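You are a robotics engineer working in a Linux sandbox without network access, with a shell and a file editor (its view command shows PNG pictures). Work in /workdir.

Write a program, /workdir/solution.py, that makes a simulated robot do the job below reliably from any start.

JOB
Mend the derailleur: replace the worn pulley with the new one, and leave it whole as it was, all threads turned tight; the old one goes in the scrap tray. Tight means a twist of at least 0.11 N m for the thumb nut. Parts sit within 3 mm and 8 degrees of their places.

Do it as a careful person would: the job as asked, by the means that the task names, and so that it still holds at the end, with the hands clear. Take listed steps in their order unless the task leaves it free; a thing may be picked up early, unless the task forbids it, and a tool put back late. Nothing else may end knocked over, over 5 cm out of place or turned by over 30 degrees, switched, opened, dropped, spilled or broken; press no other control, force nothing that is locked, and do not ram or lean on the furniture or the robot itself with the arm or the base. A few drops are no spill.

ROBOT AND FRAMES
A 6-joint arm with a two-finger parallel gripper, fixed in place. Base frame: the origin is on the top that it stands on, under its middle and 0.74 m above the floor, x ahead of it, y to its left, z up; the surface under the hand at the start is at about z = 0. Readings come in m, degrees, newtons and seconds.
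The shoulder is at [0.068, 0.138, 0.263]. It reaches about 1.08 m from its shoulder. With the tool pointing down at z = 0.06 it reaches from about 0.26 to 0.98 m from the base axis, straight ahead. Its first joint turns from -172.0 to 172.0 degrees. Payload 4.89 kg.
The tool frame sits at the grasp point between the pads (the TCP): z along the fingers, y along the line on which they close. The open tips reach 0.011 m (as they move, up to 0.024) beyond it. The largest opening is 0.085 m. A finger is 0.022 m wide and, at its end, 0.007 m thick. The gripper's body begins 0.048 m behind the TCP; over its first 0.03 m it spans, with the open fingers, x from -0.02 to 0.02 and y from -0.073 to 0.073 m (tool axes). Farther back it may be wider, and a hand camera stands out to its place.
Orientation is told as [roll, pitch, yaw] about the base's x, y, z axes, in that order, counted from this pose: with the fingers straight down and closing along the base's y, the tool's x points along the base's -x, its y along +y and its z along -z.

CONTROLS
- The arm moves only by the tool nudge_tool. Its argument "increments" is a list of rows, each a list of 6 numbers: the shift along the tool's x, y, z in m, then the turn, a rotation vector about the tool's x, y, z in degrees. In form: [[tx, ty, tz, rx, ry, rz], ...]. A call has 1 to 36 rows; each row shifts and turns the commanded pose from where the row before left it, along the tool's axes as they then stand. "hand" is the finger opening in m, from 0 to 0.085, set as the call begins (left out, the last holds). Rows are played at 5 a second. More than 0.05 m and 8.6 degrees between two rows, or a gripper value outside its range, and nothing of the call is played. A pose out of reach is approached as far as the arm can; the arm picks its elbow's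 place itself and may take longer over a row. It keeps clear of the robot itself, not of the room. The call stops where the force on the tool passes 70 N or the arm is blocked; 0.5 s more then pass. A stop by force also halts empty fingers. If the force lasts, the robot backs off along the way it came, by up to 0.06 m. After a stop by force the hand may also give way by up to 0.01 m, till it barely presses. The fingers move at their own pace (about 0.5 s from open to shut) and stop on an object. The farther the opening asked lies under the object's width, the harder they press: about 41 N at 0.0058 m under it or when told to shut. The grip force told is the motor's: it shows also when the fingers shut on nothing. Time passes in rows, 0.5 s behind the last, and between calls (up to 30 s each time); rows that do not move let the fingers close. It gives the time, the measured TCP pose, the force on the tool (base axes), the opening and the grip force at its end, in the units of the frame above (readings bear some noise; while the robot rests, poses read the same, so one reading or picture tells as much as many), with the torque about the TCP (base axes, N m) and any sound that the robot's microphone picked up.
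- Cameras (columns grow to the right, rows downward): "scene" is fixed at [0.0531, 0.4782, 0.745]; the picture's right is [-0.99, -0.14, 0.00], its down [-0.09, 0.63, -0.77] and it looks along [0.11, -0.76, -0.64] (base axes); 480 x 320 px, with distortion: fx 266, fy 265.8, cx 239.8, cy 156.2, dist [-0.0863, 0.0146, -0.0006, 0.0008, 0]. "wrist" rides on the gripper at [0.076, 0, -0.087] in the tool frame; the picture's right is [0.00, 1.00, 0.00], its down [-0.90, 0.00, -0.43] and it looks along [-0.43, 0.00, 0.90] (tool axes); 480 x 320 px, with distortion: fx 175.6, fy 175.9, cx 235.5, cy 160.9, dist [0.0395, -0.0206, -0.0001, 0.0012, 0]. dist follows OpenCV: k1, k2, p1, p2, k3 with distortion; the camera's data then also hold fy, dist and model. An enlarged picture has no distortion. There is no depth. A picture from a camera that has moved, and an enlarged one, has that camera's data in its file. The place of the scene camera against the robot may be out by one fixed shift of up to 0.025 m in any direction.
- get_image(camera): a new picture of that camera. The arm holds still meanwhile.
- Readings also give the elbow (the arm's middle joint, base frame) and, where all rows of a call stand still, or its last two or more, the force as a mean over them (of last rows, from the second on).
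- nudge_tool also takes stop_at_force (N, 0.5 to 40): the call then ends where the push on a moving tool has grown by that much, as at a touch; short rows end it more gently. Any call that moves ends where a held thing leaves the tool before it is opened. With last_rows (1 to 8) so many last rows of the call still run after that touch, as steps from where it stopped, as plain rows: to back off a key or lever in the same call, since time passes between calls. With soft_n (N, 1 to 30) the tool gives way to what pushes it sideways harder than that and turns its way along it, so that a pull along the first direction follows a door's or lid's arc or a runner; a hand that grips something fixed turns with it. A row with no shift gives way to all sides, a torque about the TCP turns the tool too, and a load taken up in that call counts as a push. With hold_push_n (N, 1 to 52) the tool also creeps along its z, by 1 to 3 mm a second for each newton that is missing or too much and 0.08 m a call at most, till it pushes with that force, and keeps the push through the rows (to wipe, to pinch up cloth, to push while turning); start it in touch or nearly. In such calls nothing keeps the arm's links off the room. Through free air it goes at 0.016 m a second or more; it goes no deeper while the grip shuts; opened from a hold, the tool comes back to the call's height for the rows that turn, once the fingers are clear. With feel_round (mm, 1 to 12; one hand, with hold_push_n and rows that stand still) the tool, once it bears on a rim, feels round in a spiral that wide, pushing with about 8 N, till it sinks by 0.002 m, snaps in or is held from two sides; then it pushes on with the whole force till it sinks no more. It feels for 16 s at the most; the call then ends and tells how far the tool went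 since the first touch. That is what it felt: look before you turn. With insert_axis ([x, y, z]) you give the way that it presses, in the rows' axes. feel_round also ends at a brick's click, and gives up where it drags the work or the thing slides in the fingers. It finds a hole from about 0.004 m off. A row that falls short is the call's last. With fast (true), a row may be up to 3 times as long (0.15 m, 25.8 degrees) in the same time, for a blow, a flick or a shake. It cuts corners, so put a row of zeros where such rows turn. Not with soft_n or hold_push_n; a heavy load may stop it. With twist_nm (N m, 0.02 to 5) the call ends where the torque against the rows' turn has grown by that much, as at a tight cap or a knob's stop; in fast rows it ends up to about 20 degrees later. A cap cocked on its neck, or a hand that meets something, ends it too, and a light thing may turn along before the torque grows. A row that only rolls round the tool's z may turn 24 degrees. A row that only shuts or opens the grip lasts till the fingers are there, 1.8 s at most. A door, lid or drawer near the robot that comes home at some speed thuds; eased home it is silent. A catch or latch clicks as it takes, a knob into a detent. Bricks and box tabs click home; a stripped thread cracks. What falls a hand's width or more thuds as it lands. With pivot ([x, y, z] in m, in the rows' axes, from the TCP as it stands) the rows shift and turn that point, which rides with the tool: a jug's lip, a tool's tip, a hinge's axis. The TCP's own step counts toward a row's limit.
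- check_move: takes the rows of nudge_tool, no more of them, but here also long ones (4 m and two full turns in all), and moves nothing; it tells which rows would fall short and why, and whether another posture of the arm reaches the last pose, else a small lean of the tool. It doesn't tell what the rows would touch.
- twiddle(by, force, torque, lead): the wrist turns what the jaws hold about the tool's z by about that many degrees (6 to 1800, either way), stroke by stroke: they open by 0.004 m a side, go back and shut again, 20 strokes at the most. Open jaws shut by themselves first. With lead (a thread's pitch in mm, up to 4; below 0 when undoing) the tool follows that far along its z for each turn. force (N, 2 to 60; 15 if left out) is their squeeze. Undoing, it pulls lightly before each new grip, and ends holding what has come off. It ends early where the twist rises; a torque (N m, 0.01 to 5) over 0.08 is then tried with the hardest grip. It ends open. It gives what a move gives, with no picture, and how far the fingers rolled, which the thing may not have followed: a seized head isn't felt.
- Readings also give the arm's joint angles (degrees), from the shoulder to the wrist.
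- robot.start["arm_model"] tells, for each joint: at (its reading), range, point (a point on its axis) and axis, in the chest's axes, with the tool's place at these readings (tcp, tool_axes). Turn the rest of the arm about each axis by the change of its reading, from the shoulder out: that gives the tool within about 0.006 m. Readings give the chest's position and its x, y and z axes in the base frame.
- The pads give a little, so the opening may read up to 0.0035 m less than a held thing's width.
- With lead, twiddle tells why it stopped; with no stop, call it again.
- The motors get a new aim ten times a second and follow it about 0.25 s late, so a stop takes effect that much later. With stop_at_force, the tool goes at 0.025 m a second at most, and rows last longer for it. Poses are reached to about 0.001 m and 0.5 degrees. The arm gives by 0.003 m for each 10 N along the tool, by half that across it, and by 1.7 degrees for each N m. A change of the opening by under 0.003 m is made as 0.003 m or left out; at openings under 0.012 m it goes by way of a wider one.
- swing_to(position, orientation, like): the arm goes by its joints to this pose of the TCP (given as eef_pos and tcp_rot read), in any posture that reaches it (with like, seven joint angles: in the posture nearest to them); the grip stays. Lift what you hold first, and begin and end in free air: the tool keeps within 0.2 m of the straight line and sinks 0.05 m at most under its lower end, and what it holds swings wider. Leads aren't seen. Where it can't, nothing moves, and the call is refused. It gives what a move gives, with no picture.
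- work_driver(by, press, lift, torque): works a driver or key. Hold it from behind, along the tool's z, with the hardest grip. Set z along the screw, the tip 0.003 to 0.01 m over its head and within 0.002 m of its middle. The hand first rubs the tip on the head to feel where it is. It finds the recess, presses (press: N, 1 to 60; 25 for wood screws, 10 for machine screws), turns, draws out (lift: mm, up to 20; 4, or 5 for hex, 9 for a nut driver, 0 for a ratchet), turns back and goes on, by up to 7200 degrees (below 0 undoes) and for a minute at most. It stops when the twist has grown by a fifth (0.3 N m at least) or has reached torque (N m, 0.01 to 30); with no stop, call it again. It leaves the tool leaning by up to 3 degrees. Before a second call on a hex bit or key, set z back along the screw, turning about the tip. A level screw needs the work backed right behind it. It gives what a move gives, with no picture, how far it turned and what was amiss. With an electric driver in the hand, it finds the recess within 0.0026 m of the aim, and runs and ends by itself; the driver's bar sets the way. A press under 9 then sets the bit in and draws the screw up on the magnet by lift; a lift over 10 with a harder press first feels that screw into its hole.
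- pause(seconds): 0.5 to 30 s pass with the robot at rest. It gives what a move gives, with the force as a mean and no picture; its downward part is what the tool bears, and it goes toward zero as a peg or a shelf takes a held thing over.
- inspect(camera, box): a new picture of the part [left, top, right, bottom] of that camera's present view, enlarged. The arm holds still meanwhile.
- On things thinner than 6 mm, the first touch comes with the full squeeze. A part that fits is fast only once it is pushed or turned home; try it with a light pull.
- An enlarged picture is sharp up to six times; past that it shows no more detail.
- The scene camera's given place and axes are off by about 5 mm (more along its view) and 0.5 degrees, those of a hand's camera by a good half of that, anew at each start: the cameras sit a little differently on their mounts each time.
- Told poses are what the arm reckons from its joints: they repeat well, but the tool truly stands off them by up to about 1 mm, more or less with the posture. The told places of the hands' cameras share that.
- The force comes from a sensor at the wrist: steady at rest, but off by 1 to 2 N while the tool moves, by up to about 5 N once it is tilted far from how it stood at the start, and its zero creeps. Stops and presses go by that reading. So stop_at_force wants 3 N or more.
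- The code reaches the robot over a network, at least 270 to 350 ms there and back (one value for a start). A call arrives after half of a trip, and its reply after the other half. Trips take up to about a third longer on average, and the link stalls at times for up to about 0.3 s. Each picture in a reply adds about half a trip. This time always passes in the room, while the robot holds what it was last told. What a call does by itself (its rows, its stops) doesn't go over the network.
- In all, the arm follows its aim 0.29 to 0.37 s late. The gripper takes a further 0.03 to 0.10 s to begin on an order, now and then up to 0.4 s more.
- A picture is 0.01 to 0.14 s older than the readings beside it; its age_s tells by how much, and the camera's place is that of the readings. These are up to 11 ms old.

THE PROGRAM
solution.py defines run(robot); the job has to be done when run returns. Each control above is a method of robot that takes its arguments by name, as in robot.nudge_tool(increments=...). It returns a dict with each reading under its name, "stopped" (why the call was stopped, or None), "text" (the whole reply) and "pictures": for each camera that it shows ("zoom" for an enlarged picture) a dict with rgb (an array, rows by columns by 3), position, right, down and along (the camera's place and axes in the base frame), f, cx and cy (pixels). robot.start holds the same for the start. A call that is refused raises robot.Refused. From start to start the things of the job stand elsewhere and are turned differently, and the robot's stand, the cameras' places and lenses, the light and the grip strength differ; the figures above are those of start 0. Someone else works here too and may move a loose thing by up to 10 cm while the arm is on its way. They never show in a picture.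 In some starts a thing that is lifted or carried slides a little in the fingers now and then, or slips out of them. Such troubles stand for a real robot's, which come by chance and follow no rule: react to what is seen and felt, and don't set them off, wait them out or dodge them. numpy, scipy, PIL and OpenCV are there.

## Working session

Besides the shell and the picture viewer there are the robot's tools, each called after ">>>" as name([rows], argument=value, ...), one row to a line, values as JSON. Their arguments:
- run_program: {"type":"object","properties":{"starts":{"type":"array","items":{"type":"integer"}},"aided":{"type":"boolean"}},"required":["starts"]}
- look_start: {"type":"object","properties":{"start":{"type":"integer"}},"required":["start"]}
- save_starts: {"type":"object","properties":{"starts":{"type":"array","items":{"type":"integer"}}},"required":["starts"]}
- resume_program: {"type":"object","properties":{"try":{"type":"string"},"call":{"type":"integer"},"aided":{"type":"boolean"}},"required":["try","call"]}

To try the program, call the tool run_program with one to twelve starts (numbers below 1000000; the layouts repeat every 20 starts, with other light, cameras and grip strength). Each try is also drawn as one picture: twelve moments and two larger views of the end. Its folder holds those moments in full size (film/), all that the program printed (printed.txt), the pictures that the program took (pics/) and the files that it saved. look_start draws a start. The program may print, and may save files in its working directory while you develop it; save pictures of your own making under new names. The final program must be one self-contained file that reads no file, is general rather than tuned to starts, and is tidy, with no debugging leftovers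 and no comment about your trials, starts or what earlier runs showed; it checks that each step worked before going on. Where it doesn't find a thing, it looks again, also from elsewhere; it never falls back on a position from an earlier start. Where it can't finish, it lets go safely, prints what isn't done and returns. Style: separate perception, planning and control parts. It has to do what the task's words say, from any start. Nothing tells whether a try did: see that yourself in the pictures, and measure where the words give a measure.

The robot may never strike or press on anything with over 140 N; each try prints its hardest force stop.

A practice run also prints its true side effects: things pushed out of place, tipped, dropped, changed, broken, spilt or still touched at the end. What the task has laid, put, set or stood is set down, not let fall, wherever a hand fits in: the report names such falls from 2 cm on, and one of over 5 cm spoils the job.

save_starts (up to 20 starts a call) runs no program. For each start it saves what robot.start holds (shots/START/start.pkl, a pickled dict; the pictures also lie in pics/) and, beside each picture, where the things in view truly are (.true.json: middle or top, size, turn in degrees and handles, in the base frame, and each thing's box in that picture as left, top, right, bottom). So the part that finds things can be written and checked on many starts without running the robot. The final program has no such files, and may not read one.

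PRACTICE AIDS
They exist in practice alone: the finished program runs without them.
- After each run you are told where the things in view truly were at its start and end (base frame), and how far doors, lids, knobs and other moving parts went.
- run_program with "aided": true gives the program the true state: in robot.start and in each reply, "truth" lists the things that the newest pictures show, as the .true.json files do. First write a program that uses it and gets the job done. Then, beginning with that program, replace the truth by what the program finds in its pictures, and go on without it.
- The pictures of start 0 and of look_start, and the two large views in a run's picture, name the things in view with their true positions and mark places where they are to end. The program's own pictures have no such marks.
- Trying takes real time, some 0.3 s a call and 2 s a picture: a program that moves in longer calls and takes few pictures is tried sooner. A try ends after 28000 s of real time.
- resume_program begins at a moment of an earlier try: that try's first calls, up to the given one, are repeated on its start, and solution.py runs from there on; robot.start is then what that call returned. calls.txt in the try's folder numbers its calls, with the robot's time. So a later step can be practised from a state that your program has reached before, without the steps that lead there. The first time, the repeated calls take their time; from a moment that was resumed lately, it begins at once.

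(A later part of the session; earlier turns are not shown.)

View /workdir/pics/look.png

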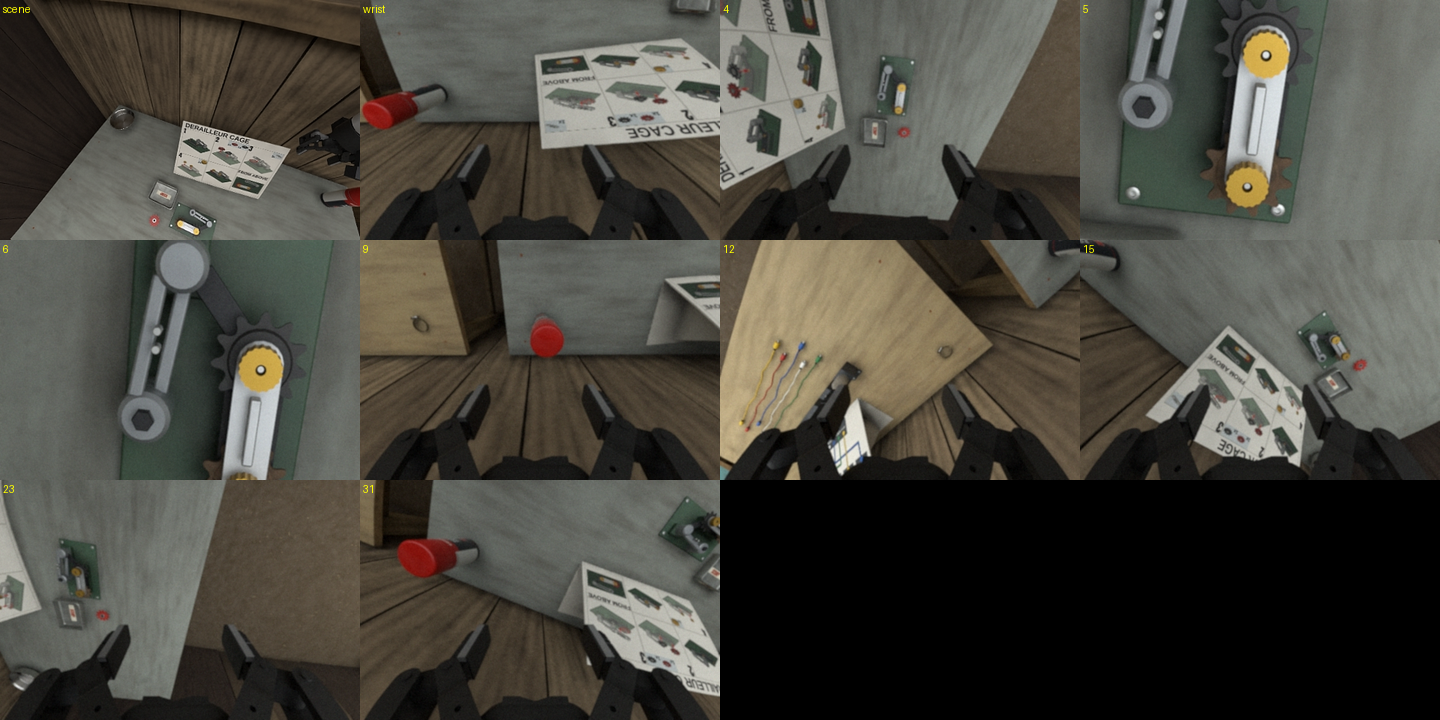

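```bash
cd /workdir && ls && wc -l src/*.py && cat src/e_search.py
```

```text
dev
pics
runs
shots
solution.py
src
start0
   75 src/a_head.py
  181 src/b_things.py
   95 src/c_view.py
   89 src/d_fit.py
  293 src/e_search.py
  351 src/f_plan.py
  191 src/g_control.py
  624 src/h_job.py
 1899 total
def tints(colours):
    """How much redder and how much bluer than green each colour is, as log ratios."""
    logs = np.log(colours + 5.0)
    return logs[..., 0] - logs[..., 1], logs[..., 2] - logs[..., 1]


def has_colour(colours, name):
    """Which of the colours, balanced so that the bench is grey, belong to a material."""
    red, blue = tints(colours)
    return {'brass': (blue < -0.23) & (red > 0.0) & (red < -0.62 * blue),
            'red': (red > 0.42) & (blue > -0.45 * red),
            'rust': (red > 0.11) & (red < 0.36) & (blue < -0.06) & (blue > -0.34),
            'green': (red < -0.055) & (blue < 0.0),
            'steel': (np.abs(red) < 0.12) & (np.abs(blue - 0.05) < 0.12)}[name]


def bench_white(view, grid):
    """The bench's colour cast in this camera: the commonest of the greyish colours."""
    colours, shown = view.from_above(grid, 0.0)
    logs = np.log(colours[shown & (colours.min(-1) > 45) & (colours.max(-1) < 235)] + 5.0)
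    casts, cast = logs - logs.mean(1, keepdims=True), np.array([0.0, 0.03, -0.03])
    for width in np.geomspace(0.08, 0.025, 8):
        near = np.exp(-np.sum((casts - cast) ** 2, 1) / width ** 2)
        cast = (near @ casts + cast) / (near.sum() + 1)
    return np.exp(cast)


def disc(radius, grid):
    size = 2 * int(round(radius / grid.step)) + 1
    return cv2.getStructuringElement(cv2.MORPH_ELLIPSE, (size, size))


def opened(mask, radius, grid):
    """The mask without what is narrower than a disc of this radius."""
    return cv2.morphologyEx(mask.astype(np.uint8), cv2.MORPH_OPEN, disc(radius, grid)) > 0


def bare_bench(view, grid):
    """The cells that this view shows as bare bench: its largest stretch of even grey."""
    colours, shown = view.from_above(grid, 0.0)
    red, blue = tints(cv2.GaussianBlur(colours, (0, 0), 0.004 / grid.step))
    light = np.log(cv2.GaussianBlur(colours.mean(-1), (0, 0), 0.002 / grid.step) + 10)
    even = np.hypot(*np.gradient(light)) / grid.step < 14
    grey = shown & even & (np.abs(red) < 0.04) & (np.abs(blue) < 0.045) & (colours.max(-1) < 245)
    marks, _ = ndimage.label(~grey, np.ones((3, 3)))
    grey |= np.bincount(marks.ravel())[marks] * grid.step ** 2 < 0.00025
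    stretches, count = ndimage.label(opened(grey, 0.008, grid))
    if not count:
        return np.zeros_like(grey)
    return stretches == 1 + np.argmax(np.bincount(stretches.ravel())[1:])


def correlate(values, grid, points, weights):
    """For each cell, the weighted sum of the values at the points laid out round that cell."""
    cells = np.round(points / grid.step).astype(int)
    half = np.abs(cells).max()
    kernel = np.zeros((2 * half + 1,) * 2, np.float32)
    np.add.at(kernel, tuple((cells + half).T), weights)
    return cv2.filter2D(values.astype(np.float32), -1, kernel, borderType=cv2.BORDER_CONSTANT)


def best_places(scores, yaws, grid, z, least, spacing):
    """The peaks of a stack of score maps, best first, as pairs of score and pose."""
    top = cv2.GaussianBlur(np.max(scores, 0), (0, 0), 0.6)
    found = []
    while top.max() >= least and len(found) < 8:
        cell = np.unravel_index(np.argmax(top), top.shape)
        yaw = yaws[int(np.argmax([score[cell] for score in scores]))]
        found.append((float(top[cell]), Pose.level(grid.place(cell, z), yaw)))
        cv2.circle(top, (int(cell[1]), int(cell[0])), int(spacing / grid.step), -1.0, -1)
    return found


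def match_patch(view, grid, z, colour, inside, outside, yaws, least):
    """Places where the inside points have the colour and the outside points do not."""
    colours, shown = view.from_above(grid, z)
    mask = has_colour(colours, colour) & shown
    points = np.vstack([inside, outside])
    weights = np.repeat([1 / len(inside), -1 / len(outside)], [len(inside), len(outside)])
    scores = [correlate(mask, grid, points @ turned('z', yaw)[:2, :2].T, weights) for yaw in yaws]
    return best_places(scores, yaws, grid, z, least, np.abs(inside).max() * 1.5)


def edge_flow(view, grid, z):
    """The direction of the edge in each cell, as a complex number of twice its angle and up to unit size."""
    colours, shown = view.from_above(grid, z)
    logs = cv2.GaussianBlur(np.log(colours + 20.0), (0, 0), 0.7)
    flow = 0j
    for channel in (logs.mean(-1), 3 * (logs[..., 2] - logs[..., 1])):
        along_x, along_y = np.gradient(channel)
        flow = flow + (along_x + 1j * along_y) ** 2
    return flow / (np.abs(flow) + 0.015 ** 2) * ndimage.binary_erosion(shown)


def match_edges(view, grid, z, outline, least):
    """Places where the picture has edges that run as the outline does."""
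    yaws = np.arange(0, 180, 4.0)
    scores = np.zeros((len(yaws), 2 * grid.half + 1, 2 * grid.half + 1), np.float32)
    for level in np.unique(outline.levels[:, 0]):
        flow, piece = edge_flow(view, grid, z + level), outline.only(outline.levels[:, 0] == level)
        for score, yaw in zip(scores, yaws):
            points = piece.points @ turned('z', yaw)[:2, :2].T
            runs = ((piece.normals @ (1, 1j)) * np.exp(1j * np.radians(yaw))) ** 2 / len(outline.points)
            score += correlate(flow.real, grid, points, runs.real) + correlate(flow.imag, grid, points, runs.imag)
    return best_places(scores, yaws, grid, z, least, 0.03)


def match_holes(view, grid, z):
    """Places between two dark dots in steel that lie as the plate's holes do."""
    colours, shown = view.from_above(grid, z)
    colours = cv2.GaussianBlur(colours, (0, 0), 0.001 / grid.step)
    light = np.log(colours.mean(-1) + 10)
    ring = disc(0.0065, grid)
    ring[ndimage.binary_erosion(ring)] = 0
    dots = cv2.erode(np.where(has_colour(colours, 'steel') & shown, light, 0), ring) - light
    dots = cv2.dilate(np.clip(dots / 0.15, 0, 1), disc(0.002, grid))
    yaws = np.arange(0, 180, 3.0)
    scores = [correlate(dots, grid, (STUDS @ turned('z', yaw).T)[:, :2], 0.5) for yaw in yaws]
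    return best_places(scores, yaws, grid, z, 0.7, 0.03)


def colour_share(view, points, colour):
    """The share of the points in view that have this colour."""
    shown = view.shows(points)
    matches = has_colour(view.colours(view.project(points[None])[0], 1.0)[0], colour)
    return float((matches & shown).sum() / max(shown.sum(), 1))


def derailleur_sightings(view):
    """Likely frames of the derailleur, best first: a green stand with two brass knobs on it."""
    length, width = STAND_SIZE
    inside = np.vstack([oblong_loop(length - less, width - less, 0.004, 100) for less in (0.008, 0.02)])
    outside = np.vstack([oblong_loop(length + more, width + more, 0.004, 100) for more in (0.016, 0.04)])
    patch = Grid((0, 0), 0.016, 0.002).points(NUT_SEAT).reshape(-1, 3)
    found = []
    for score, stand in match_patch(view, Grid((0, 0), 0.95, 0.005), STAND_TOP, 'green',
                                    inside, outside, np.arange(0, 180, 7.5), 0.22):
        for yaw in (stand.yaw, stand.yaw - 180):
            frame = Pose.level(at_height(stand.place, 0) - turned('z', yaw) @ STAND_MIDDLE, yaw)
            brass = [colour_share(view, frame.outward(stud) + patch, 'brass') for stud in STUDS]
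            found.append((score + min(min(brass), 0.25) + min(max(brass), 0.25), frame))
    return sorted(found, key=lambda item: -item[0])


def part_sightings(kind, view, centre, half, z):
    """Rough poses of whatever looks like such a part, taken to lie at height z."""
    grid = Grid(centre, half, max(0.001, half / 170))
    if not kind.round:
        found = match_edges(view, grid, z, kind.outline, 0.5) + match_holes(view, grid, z)
        return [pose for _, pose in sorted(found, key=lambda item: -item[0])]
    inside = np.vstack([kind.skin * share for share in (0.8, 1.0, 1.2)])
    outside = round_loop(0.85 * kind.width, 48)
    return [pose for _, pose in match_patch(view, grid, z, kind.colour, inside, outside, [0.0], 0.35)]


def tray_sightings(view, centre, half):
    """Poses of what looks like the scrap tray, with the red word or the old pulley in its middle."""
    middle = Grid((0, 0), 0.02, 0.002).points(TRAY_FLOOR).reshape(-1, 3)
    found = []
    for _, pose in match_edges(view, Grid(centre, half, 0.002), 0.0, TRAY, 0.45):
        red, _ = tints(view.colours(view.project(pose.outward(middle)[None])[0]))
        if np.mean(red > 0.08) > 0.03:
            found.append(pose)
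    return found


def see_tray(view, guess):
    fit = fit_outline(TRAY, [view], guess, (0.005, 0.005, 0.001, 0.5, 0.5, 5), 0.005)
    return fit.pose if fit.support > 0.45 and fit.seen > 0.25 else None


def tray_is_at(view, tray):
    """Whether a close view shows the tray's rim where it is thought to be."""
    rim = TRAY.only(TRAY.levels[:, 0] == TRAY_RIM)
    fit = fit_outline(rim, [view], tray, (0.003, 0.003, 0.001, 0.5, 0.5, 3), 0.004)
    return fit.support > 0.55 and apart(fit.pose.place, tray.place) < 0.006


def phases(kind, pose):
    """The pose, turned by steps so that teeth or flutes fall near their places in one of them."""
    count = int(kind.period // 8) if kind.round else 1
    return [Pose(pose.place, pose.axes @ turned('z', kind.period * k / count)) for k in range(count)]


def looks_like(kind, fit, view, support):
    face = kind.outline.levels[0, 0 if fit.pose.inward(view.camera.place)[2] > 0 else 1]
    return (fit.support > support and fit.seen > 0.4
            and colour_share(view, fit.pose.outward(raised(kind.skin, face)), kind.colour) > 0.6)


def contrast(view, lines):
    """How sharply the light changes along most of a bundle of finely sampled lines."""
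    light = np.log(view.colours(view.project(lines)[0], 0.7).sum(-1) + 15)
    light = ndimage.uniform_filter1d(light, 5, 0)
    changes = np.abs(light[:, 6:] - light[:, :-6]).max(1)[view.shows(lines).all(1)]
    return float(np.percentile(changes, 40)) if len(changes) > 4 else np.nan


def ring_contrast(view, pose, radius, z):
    return contrast(view, np.stack([pose.outward(raised(round_loop(radius + step, 72), z))
                                    for step in np.linspace(-0.0012, 0.0012, 25)], 1))


def nut_right_way_round(view, fit):
    """A nut's collar shows as a ring from straight on, and from aslant by where the bore's mouth lies."""
    pose, eye = fit.pose, fit.pose.inward(view.camera.place)
    over = Pose(pose.outward(0.002 * UP), pose.axes @ turned('x', 180))
    rival = fit_outline(NUT.outline, [view], over, (0.002, 0.002, 0.004, 6, 6, 4), 0.0012)
    face = NUT.outline.levels[0, 0 if eye[2] > 0 else 1]
    ring = (ring_contrast(view, pose, COLLAR_RADIUS, face + 0.0015 * np.sign(eye[2]))
            - 1.5 * ring_contrast(view, pose, 0.0085, face))
    if abs(eye[2]) < 0.8 * np.linalg.norm(eye) or np.isnan(ring):
        return rival.pose if rival.support > fit.support + 0.04 else pose
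    return pose if (ring > 0.03) == (eye[2] < 0) else rival.pose


def plate_right_way_round(view, fit):
    """The plate's top bears the rib. Overturned, the plate leans on that rib or balances on it."""
    pose = fit.pose
    xs, ys = np.meshgrid(np.linspace(-0.012, 0.012, 25), np.linspace(-0.006, 0.006, 61), indexing='ij')
    rib = contrast(view, pose.outward(np.stack([xs, ys, np.full_like(xs, PLATE_CORE)], -1)))
    if np.isnan(rib) or (rib > 0.08 and pose.inward(view.camera.place)[2] > 0):
        return pose
    core = pose.outward(PLATE_CORE * UP)
    rolled = [turned('z', pose.yaw) @ turned('x', roll + 180 * (rib <= 0.08)) for roll in (0, -22, 22, -45, 45)]
    guesses = [Pose(view.along_sight(core, z) + aside * heading(pose.yaw + 90) - PLATE_CORE * axes[:, 2], axes)
               for z in {max(core[2], 0.01), 0.01} for aside in np.linspace(-0.004, 0.004, 5) for axes in rolled]
    pose = best_fit(LEANING_PLATE, [view], guesses, (0.003, 0.003, 0.001, 1, 1, 3), 0.003).pose
    return fit_outline(LEANING_PLATE, [view], pose, (0.003, 0.003, 0.003, 8, 8, 3), 0.0015).pose


def right_way_round(kind, view, fit):
    """The fitted pose with the right face as its top, which an outline alone does not tell."""
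    if kind is NUT:
        return nut_right_way_round(view, fit)
    if kind is PLATE:
        return plate_right_way_round(view, fit)
    return Pose(fit.pose.place, fit.pose.axes @ turned('x', 180 * (fit.pose.tilt > 90)))


def see_part(kind, view, guess):
    """The pose of a part that lies about as guessed, or None."""
    fit = best_fit(kind.outline, [view], phases(kind, guess), (0.004, 0.004, 0.006, 6, 6, 8), 0.003)
    return right_way_round(kind, view, fit) if looks_like(kind, fit, view, 0.7) else None


def see_fallen_part(kind, view, rough):
    """The pose of a part on the line of sight through a rough pose, at any height and tilt, or None."""
    tilts = [np.eye(3)] + [Rotation.from_rotvec(tilt * heading(rough.yaw + yaw), degrees=True).as_matrix()
                           for tilt in ((25, 55, 90) if kind.round else (20, 40)) for yaw in range(0, 360, 45)]
    guesses = [Pose(view.along_sight(rough.place, z), tilt @ rough.axes)
               for z in (0.008, 0.03, 0.052) for tilt in tilts]
    fits = [fit_outline(kind.outline, [view], guess, (0.006, 0.006, 0.012, 15, 15, 15), 0.005) for guess in guesses]
    fits.sort(key=lambda fit: -fit.support)
    guesses = [pose for fit in fits[:6] for pose in phases(kind, fit.pose)]
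    fit = best_fit(kind.outline, [view], guesses, (0.004, 0.004, 0.008, 10, 10, 10), 0.002)
    return right_way_round(kind, view, fit) if looks_like(kind, fit, view, 0.6) else None


def see_held_part(kind, view, hold):
    """The pose in the tool frame of a part that may have slid or swung between the pads, or None."""
    slack = (0.003, 0.001, 0.003, 2, 8, 8)
    guesses = phases(kind, hold.carried_by(view.tool))
    fit = best_fit(kind.outline, [view], guesses, slack, 0.003, view.tool.axes)
    if fit.support < 0.75:
        guesses += [pose for slide in (0.0, 0.004) for swing in (-40, -20, -8, 0, 8, 20, 40)
                    for pose in phases(kind, Pose(hold.place + (0, 0, slide),
                                                  turned('y', swing) @ hold.axes).carried_by(view.tool))]
        fit = best_fit(kind.outline, [view], guesses, slack, 0.004, view.tool.axes)
    return fit.pose.relative_to(view.tool) if looks_like(kind, fit, view, 0.55) else None


def solve_mount(sights, frame):
    """The camera's error on its mount and the derailleur's frame, from sights of the two nuts.

    A sight holds the stud's number, the tool's pose, the camera's told pose, and where the nut
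    is in the camera's own axes."""
    def misses(unknown):
        mount, moved = unknown[:6], Pose.level(at_height(unknown[6:8], 0), unknown[8])
        errors = [remounted(camera, tool, mount).inward(moved.outward(STUDS[stud] + NUT_SEAT * UP)) - seen
                  for stud, tool, camera, seen in sights]
        return np.concatenate([np.ravel(errors) / 0.0004, mount[:3] / 0.003, mount[3:] / 0.005])

    start = np.concatenate([np.zeros(6), frame.place[:2], [frame.yaw]])
    best = least_squares(misses, start, loss='soft_l1', x_scale=[0.001] * 8 + [1.0]).x
    return best[:6], Pose.level(at_height(best[6:8], 0), best[8])


def rustiness(view, stud):
    """How much of the pulley on a stud has the colour of rust."""
    return colour_share(view, at_height(stud, 0) + raised(round_loop(0.0185, 48), PULLEY_SEAT + 0.002), 'rust')
```

```bash
cd /workdir && cat src/h_job.py
```

```text
SURVEY_HEIGHT = 0.35        # of the TCP, over everything that stands on the bench
TRIES = 5
STROKE = 28.0               # the fingers keep clear of the plate's rib this far to either side
NUT_OPEN, NUT_LIGHT, NUT_FIRM = 0.029, 0.018, 0.0136
BEARING = 0.07              # N m; a nut that takes more than this has reached the plate
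TIGHT, TIGHT_ENOUGH = 0.17, 0.13        # N m, aimed at and accepted


class Job:
    def __init__(self, robot):
        self.robot = robot
        self.arm = Arm(robot)
        self.eye = Eye(robot, self.arm)
        self.site = None
        self.nuts = [Part('the first thumb nut', NUT, stud=0), Part('the second thumb nut', NUT, stud=1)]
        self.plate = Part('the cage plate', PLATE)
        self.worn = Part('the worn pulley', WORN_PULLEY)
        self.new = Part('the new pulley', NEW_PULLEY)
        self.held = self.hold = None        # the part in the hand, and its pose in the tool frame
        self.berths = {}                    # by the stud's number
        self.free_force = self.arm.force    # what the wrist reads when nothing pushes on the hand

    def steps(self):
        """What is to be done, as pairs of words and action."""
        def move(part, put):
            return lambda: self.move(part, put)

        return [('find the derailleur', self.find_derailleur),
                ('find the new pulley and the scrap tray', self.survey),
                ('measure the derailleur', self.measure_derailleur),
                *((f'take off {part.name}', move(part, self.park)) for part in (*self.nuts, self.plate)),
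                ('check where the scrap tray is', self.find_tray),
                ('lay the worn pulley in the scrap tray', move(self.worn, self.scrap)),
                ('fit the new pulley', move(self.new, self.mount)),
                ('put the cage plate back', move(self.plate, self.mount)),
                *((f'put back and tighten {nut.name}', move(nut, self.mount)) for nut in self.nuts[::-1]),
                ('check the scrap tray', self.check_scrap)]

    # ---- Getting about ----

    def body(self, opening=0.0):
        """The undersides of the hand, at its present opening and at another, and of what it holds."""
        points = [hand_points(self.arm.opening), hand_points(max(opening, self.arm.opening))]
        if self.held:
            points.append(self.hold.outward(self.held.kind.hull()))
        return np.vstack(points)

    def terrain(self):
        return self.site.terrain(without=self.held)

    def above(self, stance, opening=0.0):
        """The stance, raised to a safe height if it is lower."""
        return stance.at(max(stance.place[2], self.terrain().cruising(stance, self.body(opening))))

    def rise(self):
        self.arm.follow([self.above(self.arm.stance)], 0.015)

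    def travel(self, goal, opening=None):
        """Goes to a stance in free air, as low as is safe, and tells whether the arm could."""
        start = self.arm.stance
        if self.site is None:
            routes = [[start.at(goal.place[2]), goal]]
        else:
            terrain, body = self.terrain(), self.body(opening or 0.0)
            routes = (terrain.route(start, goal, body, floor) for floor in (0.0, 0.11, 0.2))
        for route in routes:
            if self.arm.can_follow(route[:1] + route[1:-2:3] + route[-2:]):
                self.arm.follow(route, **({} if opening is None else {'hand': opening}))
                return True
        return False

    def overlook(self, target, height):
        """Brings the camera over a place, and tells whether the arm could."""
        for yaw in (self.arm.yaw, bearing(target), bearing(target) - 60, bearing(target) + 60):
            stance = lookout(target, height, yaw)
            if self.travel(self.above(stance, WIDEST) if self.site else stance, None if self.held else WIDEST):
                return True
        return False

    def lookouts(self, place):
        """Places and heights to search from: near a place at first, then all over the site."""
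        spread = ((0.0, 0.08), (0.2, 0.05), (0.1, 0.22), (0.1, -0.08), (-0.12, 0.12), (0.33, 0.0))
        return ([(place, 0.14), (place, 0.25)]
                + [(self.site.frame.outward((*offset, 0.0)), 0.27) for offset in spread])

    # ---- Finding things ----

    def find_derailleur(self):
        """Follows up what the first pictures show, else sweeps the bench, till the two nuts are made out."""
        leads = []
        for name, tool in (('scene', None), ('wrist', self.arm.tool)):
            picture = self.robot.start['pictures'][name]
            white = bench_white(View(picture, tool, self.arm.opening), Grid((0, 0), 0.9, 0.01))
            leads += derailleur_sightings(View(picture, tool, self.arm.opening, white=white))
        leads = [frame for _, frame in sorted(leads, key=lambda lead: -lead[0])][:1] + [
            Pose.level(0.55 * heading(yaw), yaw) for yaw in (0, -50, 50, -100, 100, -25, 25)]
        self.arm.follow([self.arm.stance.at(max(SURVEY_HEIGHT, self.arm.stance.place[2]))], hand=WIDEST)
        followed = []
        while leads:
            lead = leads.pop(0)
            if not (self.travel(lookout(lead.place, SURVEY_HEIGHT, lead.yaw))
                    or self.overlook(lead.place, SURVEY_HEIGHT)):
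                continue
            followed.append(lead)
            view = self.eye.balanced(lead.place)
            for _, frame in derailleur_sightings(view)[:2]:
                if apart(frame.place, lead.place) < 0.06:
                    frame = self.see_nuts(frame)
                    if frame is not None:
                        self.site = Site(frame, [*self.nuts, self.plate, self.worn, self.new])
                        self.site.note_bench(view)
                        return
                elif len(followed) < 14 and all(apart(frame.place, old.place) > 0.04 for old in followed):
                    leads.insert(0, frame)
                    break
        raise Trouble('no derailleur is in sight')

    def see_nuts(self, frame):
        """The derailleur's frame as its two nuts give it, or None if they are not there."""
        view, places = self.eye.close(at_height(frame.place, NUT_SEAT), 0.06), []
        for stud in STUDS:
            poses = (see_part(NUT, view, rough)
                     for rough in part_sightings(NUT, view, frame.outward(stud), 0.025, NUT_SEAT))
            places += [pose.place for pose in poses if pose is not None][:1]
        if len(places) < 2 or abs(apart(*places) - apart(*STUDS)) > 0.005:
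            return None
        return Pose.level(at_height(np.mean(places, 0), 0), bearing(places[0] - places[1]))

    def survey(self):
        """Maps the bench from high up and notes the new pulley and the scrap tray."""
        site = self.site
        for count, offset in enumerate(((0.18, 0.03), (0.05, 0.12), (0.15, -0.08), (0.33, 0.05), (-0.1, 0.1))):
            target = site.frame.outward((*offset, 0.0))
            if self.overlook(target, SURVEY_HEIGHT):
                view = self.eye.wide()
                site.note_bench(view)
                site.tray = self.sight_tray(view, target) or site.tray
                self.new.pose = next(iter(self.sight_part(self.new, view, target)), self.new.pose)
            if count and site.tray is not None and self.new.pose is not None:
                site.note_things()
                return
        raise Trouble('the scrap tray is not in sight' if site.tray is None else 'the new pulley is not in sight')

    def measure_derailleur(self):
        """Looks at the nuts from several sides, which also gives the camera's error on its mount,
        and tells the worn pulley by its rust."""
        site, sights, rust = self.site, [], np.zeros(2)
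        place = at_height(site.frame.place, 0.11)
        middle = wrist_yaw(site.frame.yaw, place)
        self.travel(self.above(Stance(place + 0.04 * UP, middle)))
        stances = [self.above(Stance(place, middle + turn)) for turn in range(60, -121, -30)]
        stances = [stance for stance in stances if self.arm.can_follow([stance])]
        for stance in stances[::max(1, (len(stances) - 1) // 2)]:
            if not self.travel(stance):
                continue
            for number in (0, 1):
                guess = Pose.level(at_height(site.studs[number], NUT_SEAT))
                picture = self.eye.enlarged(guess.place, 0.028)
                view = self.eye.view(picture)
                for rough in part_sightings(NUT, view, guess.place, 0.02, NUT_SEAT)[:1]:
                    pose = see_part(NUT, view, rough)
                    if pose is not None:
                        sights.append((number, view.tool, View(picture).camera, view.camera.inward(pose.place)))
                        rust[number] += rustiness(view, pose.place)
            if len(sights) >= 2:
                self.eye.mount, frame = solve_mount(sights, site.frame)
                site.place_derailleur(frame)
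        if len(sights) < 3 or len({sight[0] for sight in sights}) < 2:
            raise Trouble('the thumb nuts are not to be made out')
        if rust.max() < 0.2 or rust.min() > rust.max() / 2:
            raise Trouble('it does not show which pulley is worn')
        self.worn.stud = self.new.stud = int(np.argmax(rust))
        sound = Part('the sound pulley', WORN_PULLEY, stud=1 - self.worn.stud)
        site.parts.append(sound)
        for part in (*self.nuts, self.plate, self.worn, sound):
            part.pose = site.seat(part)

    def sight_tray(self, view, centre):
        poses = (see_tray(view, rough) for rough in tray_sightings(view, centre, 0.3)
                 if self.site.on_bench(rough.place, 0.09))
        return next((pose for pose in poses if pose is not None), None)

    def sight_part(self, part, view, centre):
        """Rough poses that the part may have: on the bench, not printed on something, and not a twin's."""
        return [pose for pose in part_sightings(part.kind, view, centre, 0.3, 0.012)
                if self.site.on_bench(pose.place, part.kind.length / 2 + 0.02)
                and not self.site.hides_twin(part, pose, view.camera.place)]

    def find_tray(self):
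        for target, height in self.lookouts(self.site.tray.place):
            if self.overlook(target, height):
                tray = self.sight_tray(self.eye.wide(), target)
                if tray is not None:
                    self.site.tray = tray
                    return
        raise Trouble('the scrap tray is not to be found')

    def spot(self, part, guess):
        """Looks closely at where the part is thought to be, and gives its pose or None."""
        kind = part.kind
        radius = 0.55 * kind.length + 0.01
        view = self.eye.close(guess.place, radius)
        pose = see_part(kind, view, guess)
        if pose is None:
            roughs = [rough for rough in part_sightings(kind, view, guess.place, radius, guess.place[2])
                      if not self.site.hides_twin(part, rough, view.camera.place)][:3]
            poses = (see(kind, view, rough) for see in (see_part, see_fallen_part) for rough in roughs)
            pose = next((pose for pose in poses if pose is not None and self.site.can_lie(part, pose)), None)
        if pose is None or not self.site.can_lie(part, pose) or self.site.hides_twin(part, pose, view.camera.place):
            return None
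        return self.site.at_rest(part, pose, view)

    def search(self, part):
        """Finds a part that is not where it was."""
        last = part.pose
        for target, height in self.lookouts(at_height(last.place, 0.0)):
            if not self.overlook(target, height):
                continue
            roughs = [rough for rough in self.sight_part(part, self.eye.wide(), target)
                      if self.site.in_the_open(rough.place)]
            for rough in sorted(roughs, key=lambda pose: apart(pose.place, last.place))[:3]:
                for _ in range(2):
                    pose = self.spot(part, rough) if self.overlook(rough.place, 0.1) else None
                    if pose is not None:
                        part.pose = pose
                        return
                    rough = next((other for other in self.sight_part(part, self.eye.wide(), rough.place)
                                  if apart(other.place, rough.place) < 0.05), None)
                    if rough is None:
                        break
        raise Trouble(f'{part.name} is not to be found')

    def locate(self, part):
        pose = self.spot(part, part.pose)
        if pose is None:
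            self.search(part)
        else:
            part.pose = pose

    def see_hold(self):
        """Measures how the part sits between the pads, and tells whether it could be made out."""
        part = self.held
        view = self.eye.close(self.arm.tool.outward(self.hold.place), 0.5 * part.kind.length + 0.008)
        hold = see_held_part(part.kind, view, self.hold)
        self.hold = hold or self.hold
        return hold is not None

    # ---- Taking and letting go ----

    def move(self, part, put):
        """Takes a part and puts it away; if it gets out of the hand, it is found and taken again."""
        for _ in range(2 * TRIES):
            try:
                if not self.held:
                    self.take(part)
                put(part)
                return
            except LetGo as mishap:
                print(f'{part.name}: {mishap}')
                if self.held:
                    part.pose = self.hold.carried_by(self.arm.tool)
                    self.held = None
                    self.rise()
                    self.search(part)
                    if put == self.scrap and self.site.in_tray(part.pose) and self.is_scrapped(part):
                        return
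            except Jolt as mishap:
                print(f'{part.name}: {mishap}')
                if self.held and not self.arm.carried_width:
                    self.release()
                self.rise()
        raise Trouble(f'{part.name} would not go where it belongs')

    def can_reach(self, stance):
        return self.arm.can_follow([self.arm.stance.at(0.12), stance.at(0.12), stance])

    def choose_grasp(self, part):
        """A stance and an opening for taking the part, or None if it lies amiss or too cramped."""
        if part.kind is PLATE and part.pose.tilt > OVERTURNED:
            return None
        if part.kind is NUT and self.site.on_stud(part.pose):
            berth = self.berth(self.site.nearest_stud(part.pose.place))
            return grasp_stance(NUT, part.pose.place, berth.low, berth.pitch), NUT_OPEN
        lean = self.berth(part.stud).pitch if part.kind is NUT else 0.0
        return next((grasp for grasp in grasps(self.site, part, self.arm.yaw, lean)[:120]
                     if self.can_reach(grasp[0])), None)

    def take(self, part):
        """Looks at the part from just above, grips it and lifts it clear. A part that is hidden from
        there is gripped where it has been seen from elsewhere more than once."""
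< truncated lines 291-306 >
...)
            if not ready and attempt > 1 and error < 0.004:
                ready = self.travel(self.above(*grasp), grasp[1])
            if ready and self.grip(part, *grasp) and self.loosen(part):
                return
            misses += ready
        raise Trouble(f'{part.name} could not be taken')

    def rearrange(self, part):
        """Makes a part fit to be gripped, and finds it again."""
        leaning = part.kind is PLATE and OVERTURNED < part.pose.tilt <= BALANCED
        if not (leaning and self.turn_over(part) or self.draw_clear(part)):
            raise Trouble(f'there is no room to grip {part.name}')
        self.rise()
        self.search(part)

    def turn_over(self, plate):
        """Pinches an overturned plate, which stands it on its edge, and tips it on till it lies on its back."""
        arm = self.arm
        for stance in righting_grasps(self.site, plate):
            if self.can_reach(stance) and self.travel(self.above(stance, PLATE_ASTRIDE), PLATE_ASTRIDE):
                arm.feel_to(stance.place[2], 6, 0.004)
                arm.grip(0.0)
                arm.grip(arm.opening + 0.011)
                across = stance.axes[:, 1] * np.sign(stance.axes[:, 1] @ plate.pose.axes[:, 2] + 1e-6)
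                arm.follow([Stance(arm.aim.place - 0.016 * across + 0.008 * UP, arm.yaw)], 0.003, stop_at_force=6)
                arm.feel_to(stance.place[2] + 0.022, 9, 0.003)
                return True
        return False

    def draw_clear(self, part):
        """Lays the closed fingertips on a cramped part and draws it a little way into the clear."""
        arm = self.arm
        for stance, shift in clearing_strokes(self.site, part)[:12]:
            if self.can_reach(stance) and self.travel(self.above(stance), 0.0):
                if arm.feel_to(stance.place[2] - 0.004, 4):
                    arm.follow([Stance(arm.aim.place + shift, arm.yaw)], 0.003, hold_push_n=4)
                return True
        return False

    def grip(self, part, stance, opening):
        arm, kind = self.arm, part.kind
        clear = self.terrain().lowest(stance, hand_points(opening), 0.01) + 0.003
        arm.follow([stance.at(arm.stance.place[2]), stance.at(max(clear, stance.place[2]))], 0.01, hand=opening)
        arm.settle(stance.place)
        arm.feel_to(stance.place[2], 6)
        self.free_force = arm.force
        if arm.tool.place[2] < stance.place[2] + 0.003:
            arm.grip(kind.grip_width - 0.008)
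            if -0.003 < arm.opening - kind.grip_width < 0.0015:
                self.held, self.hold = part, part.pose.relative_to(arm.tool)
                self.see_hold()
                return True
            arm.grip(opening)
        self.rise()
        return False

    def loosen(self, part):
        """Gets the gripped part off whatever it is on, or lets go of it."""
        if part.kind is NUT and self.site.on_stud(part.pose) and part.pose.tilt < 30:
            free = self.wind_off(part)
        else:
            free = self.lift()
        if not free:
            self.release()
        return free

    def lift(self):
        """Draws the held part straight up, or goes back down if it holds fast."""
        arm = self.arm
        low, clear = arm.stance.place[2], self.above(arm.stance).place[2]
        arm.carried_width = arm.opening
        for _ in range(2):
            if not arm.feel_to(clear, 9, 0.003):
                return True
            arm.feel_to(low, 9)
            arm.give_way(self.free_force)
        arm.carried_width = None
        return False

    def release(self):
        """Opens the fingers where they are and draws them up."""
        part, self.arm.carried_width = self.held, None
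        part.pose = self.hold.carried_by(self.arm.tool)
        self.held = None
        self.arm.grip(max(self.arm.opening, part.kind.grip_width) + 0.011)
        self.rise()

    # ---- Putting down ----

    def hover(self, place, yaw):
        """Brings the held part, as level as can be, over a place, and tells whether the arm could."""
        stance, terrain = stance_for(self.hold, at_height(place, 0.0), yaw, levelling_pitch(self.hold)), self.terrain()
        down = stance.at(terrain.lowest(stance, self.body(), 0.0))
        gap = down.place[2] - terrain.lowest(stance, self.hold.outward(self.held.kind.hull()), 0.0)
        return gap < 0.012 and self.can_reach(down) and self.travel(self.above(stance))

    def set_down(self, part):
        """Lowers the held part till it bears, and leaves it there unless something is in the way."""
        arm = self.arm
        self.see_hold()
        touch = self.terrain().lowest(arm.stance, self.body(), 0.0)
        if arm.feel_to(touch + 0.005, 4, 0.005) or arm.feel_to(touch - 0.002, 4, 0.0012):
            if arm.tool.place[2] > touch + 0.006:
                self.rise()
                return False
        self.release()
        self.locate(part)
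        return True

    def park(self, part):
        """Leaves the held part on a free place of the bench."""
        refused = []
        yaw = self.arm.yaw
        if part.kind is PLATE:
            yaw += wrap(yaw_for(self.hold, self.site.frame.yaw) - yaw, 180)
        for spot in parking_spots(self.site, part, self.arm.stance.place):
            if len(refused) < 12 and all(apart(spot, other) > 0.035 for other in refused):
                yaws = [bearing(spot) + turn for turn in (0, -45, 45, -90, 90)]
                if levelling_pitch(self.hold) < 25:
                    yaws.insert(0, yaw)
                if any(self.hover(spot, choice) for choice in yaws) and self.set_down(part):
                    return
                refused.append(spot)
        raise Trouble(f'there is no free place for {part.name}')

    def scrap(self, part):
        """Lays the held pulley in the middle of the tray, if it can with the fingers opening along its length."""
        for attempt in range(TRIES):
            tray = self.site.tray
            yaws = sorted((wrist_yaw(tray.yaw + turn, tray.place) for turn in (90, -90)),
                          key=lambda yaw: abs(yaw - self.arm.yaw))
            if not any(self.hover(tray.place, yaw) for yaw in (*yaws, bearing(tray.place))):
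                break
            if (attempt or tray_is_at(self.eye.wide(), tray)) and self.set_down(part):
                if not self.is_scrapped(part):
                    raise LetGo('it does not lie in the tray')
                return
            self.find_tray()
        self.park(part)
        raise LetGo('it was put down for a better grip')

    def is_scrapped(self, part):
        """Looks at the tray and the part, and tells whether the part lies in it."""
        self.find_tray()
        self.locate(part)
        return self.site.in_tray(part.pose)

    def check_scrap(self):
        if not self.is_scrapped(self.worn):
            self.move(self.worn, self.scrap)

    # ---- Fitting ----

    def mounting_stance(self, part, seat):
        """The stance that has the held part on its seat."""
        if part.kind is NUT:
            berth = self.berth(part.stud)
            return stance_for(self.hold, seat.place, berth.high, berth.pitch)
        terrain, body = self.terrain(), hand_points(part.kind.grip_width + 0.011)
        if part.kind is PLATE:
            yaws = yaw_for(self.hold, seat.yaw) + np.array([0, 180])
        else:
            yaws = seat.yaw + np.array([0, -15, 15, 180, -30, 30])
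        for yaw in yaws:
            stance = stance_for(self.hold, seat.place, yaw)
            if (part.kind is PLATE or terrain.room(stance, body) > 0) and self.can_reach(stance):
                return stance
        raise Trouble(f'there is no room to fit {part.name}')

    def mount(self, part):
        """Puts the held part on its stud or studs, tightens a nut, and checks how it sits."""
        seat = self.site.seat(part)
        stance = self.mounting_stance(part, seat)
        for offset in ((0, 0), (0, 0), (0.001, 0), (-0.001, 0), (0, 0.001), (0, -0.001)):
            if self.hold.carried_by(stance.pose).tilt > 4:
                break
            if not self.travel(self.above(stance)):
                raise Trouble('the derailleur is out of reach')
            if not self.see_hold() or self.hold.carried_by(stance.pose).tilt > 4:
                break
            yaw = stance.yaw
            if part.kind is PLATE:
                yaw += wrap(yaw_for(self.hold, seat.yaw) - yaw, 180)
            if self.insert(part, seat.place + (*offset, 0), yaw, stance.pitch):
                if part.kind is NUT:
                    self.wind_on(self.berth(part.stud))
                self.release()
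                self.locate(part)
                if not self.site.sits_home(part):
                    raise LetGo('it does not sit home')
                return
        self.park(part)
        raise LetGo('it was put down for a better grip')

    def insert(self, part, place, yaw, pitch):
        """Lowers the held part over the stud, and draws it up again if it does not go on."""
        arm = self.arm
        rest = THREAD_START if part.kind is NUT else place[2]
        over = stance_for(self.hold, at_height(place, STUD_TOP + part.kind.height / 2 + 0.002), yaw, pitch)
        home = stance_for(self.hold, at_height(place, rest), yaw, pitch).place[2]
        arm.follow([over.at(arm.stance.place[2]), over], 0.005)
        arm.settle(over.place)
        arm.feel_to(home - 0.0018, 6)
        for _ in range(2):
            if arm.tool.place[2] > home + 0.002:
                arm.feel_round()
        self.see_hold()
        reached = self.hold.carried_by(arm.tool).place
        if reached[2] < rest + 0.002 and apart(reached, place) < 0.003:
            return True
        arm.feel_to(self.above(arm.stance).place[2], 15, 0.003)
        return False

    # ---- Turning the nuts ----

    def berth(self, number):
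        """How the hand can work at a stud: upright where the arm allows it, else leaning."""
        if number not in self.berths:
            found = []
            for flip, pitch in ((0, 0), (0, 3), (0, 6), (180, 0), (0, 9), (0, 12)):
                found.append(self.widest_berth(self.site.studs[number], self.site.frame.yaw + flip, pitch))
                if found[-1].high - found[-1].low > 42:
                    break
            self.berths[number] = max(found, key=lambda berth: berth.high - berth.low)
        if self.berths[number].high - self.berths[number].low < 25:
            raise Trouble('the hand cannot turn at this nut')
        return self.berths[number]

    def widest_berth(self, stud, yaw, pitch):
        """The berth round a yaw, as wide as the arm can follow with some way to spare."""
        yaw = wrist_yaw(yaw, stud)
        trial = Berth(stud - 0.002 * heading(bearing(stud)), pitch, yaw, yaw)
        middle = trial.stance(yaw, NUT_SEAT - 0.002)
        if not self.can_reach(middle):
            return trial
        way = [self.arm.stance.at(0.12), middle.at(0.12), middle]
        low, high = (next((yaw + side * (turn - 4) for turn in np.arange(STROKE + 4, 4, -6)
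                           if self.arm.can_follow(way + [middle.swung(trial.stud, yaw + side * turn)])), yaw)
                     for side in (-1, 1))
        return Berth(stud, pitch, low, high)

    def wind_off(self, nut):
        """Undoes the gripped nut stroke by stroke till a light pull lifts it, and tells whether it came."""
        arm, berth = self.arm, self.berth(self.site.nearest_stud(nut.pose.place))
        stud, stroke = berth.stud, berth.high - berth.low
        stud[:2] = self.hold.carried_by(arm.tool).place[:2]
        height, stuck = nut.pose.place[2], 0
        for _ in range(int(10 * 360 / stroke)):
            nearly = height > THREAD_START - 0.001
            if arm.stroke(NUT_FIRM, stud, berth.high, pull=0.003 * nearly):
                stuck = stuck + 1 if abs(arm.torque) > 0.1 else 0
                if stuck > 5:
                    raise Trouble(f'{nut.name} does not turn')
                height = min(height + THREAD_PITCH * stroke / 360 * (not stuck), THREAD_START)
                if nearly and arm.force[2] > self.free_force[2] - 2.5 and self.lift():
                    return True
            arm.stroke(NUT_OPEN, stud, berth.low, berth.stance(arm.yaw, height))
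            self.free_force = arm.force
        return False

    def wind_on(self, berth):
        """Runs the nut down with a light grip, which slips before the thread can suffer, then tightens it."""
        arm, stud, stroke = self.arm, berth.stud, berth.high - berth.low
        arm.carried_width = None
        height, idle = THREAD_START, []
        for _ in range(int(10 * 360 / stroke)):
            arm.stroke(NUT_LIGHT, stud, berth.low)
            twist = arm.torque
            height = max(height - THREAD_PITCH * stroke / 360, NUT_SEAT)
            arm.stroke(NUT_OPEN, stud, berth.high, berth.stance(arm.yaw, height))
            idle.append(arm.torque)
            if twist - np.mean(idle) > BEARING:
                if self.tighten(berth, np.mean(idle)):
                    self.hold = Pose.level(at_height(stud, NUT_SEAT)).relative_to(arm.tool)
                    return
                arm.stroke(NUT_OPEN, stud, berth.high, berth.stance(arm.yaw, height))
        self.release()
        raise LetGo('it does not draw tight')

    def tighten(self, berth, idle):
        """Turns on in small steps with the hardest grip while the twist stays up; tells whether it got tight.
        The twist is read as each step ends, since the pads creep at rest."""
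        arm, twists = self.arm, []
        while arm.yaw > berth.low + 3 and arm.stroke(NUT_FIRM, berth.stud, max(arm.yaw - 5, berth.low)):
            twists.append(arm.torque - idle)
            if len(twists) > 1 and np.mean(sorted(twists)[-2:]) > TIGHT:
                return True
            if len(twists) > 1 and max(twists[-2:]) < BEARING:
                return False
        return len(twists) > 2 and sorted(twists)[-3] > TIGHT_ENOUGH

    # ---- Ending ----

    def withdraw(self):
        """Leaves nothing in the hand, and takes the hand up and away."""
        if self.held and self.site.on_stud(self.hold.carried_by(self.arm.tool)):
            self.release()
        if self.held:
            self.park(self.held)
        if self.site is not None:
            self.rise()
            self.arm.follow([self.arm.stance.at(max(self.arm.stance.place[2], 0.2))], hand=WIDEST)


def run(robot):
    job = Job(robot)
    steps = job.steps()
    try:
        while steps:
            steps[0][1]()
            steps.pop(0)
        print('The derailleur is mended.')
    except (Trouble, LetGo, robot.Refused) as trouble:
        print(f'Stopped: {trouble}. Not done: ' + '; '.join(words for words, _ in steps) + '.')
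    try:
        job.withdraw()
    except (Trouble, LetGo, robot.Refused) as trouble:
        print(f'The hand could not be withdrawn: {trouble}.')
```

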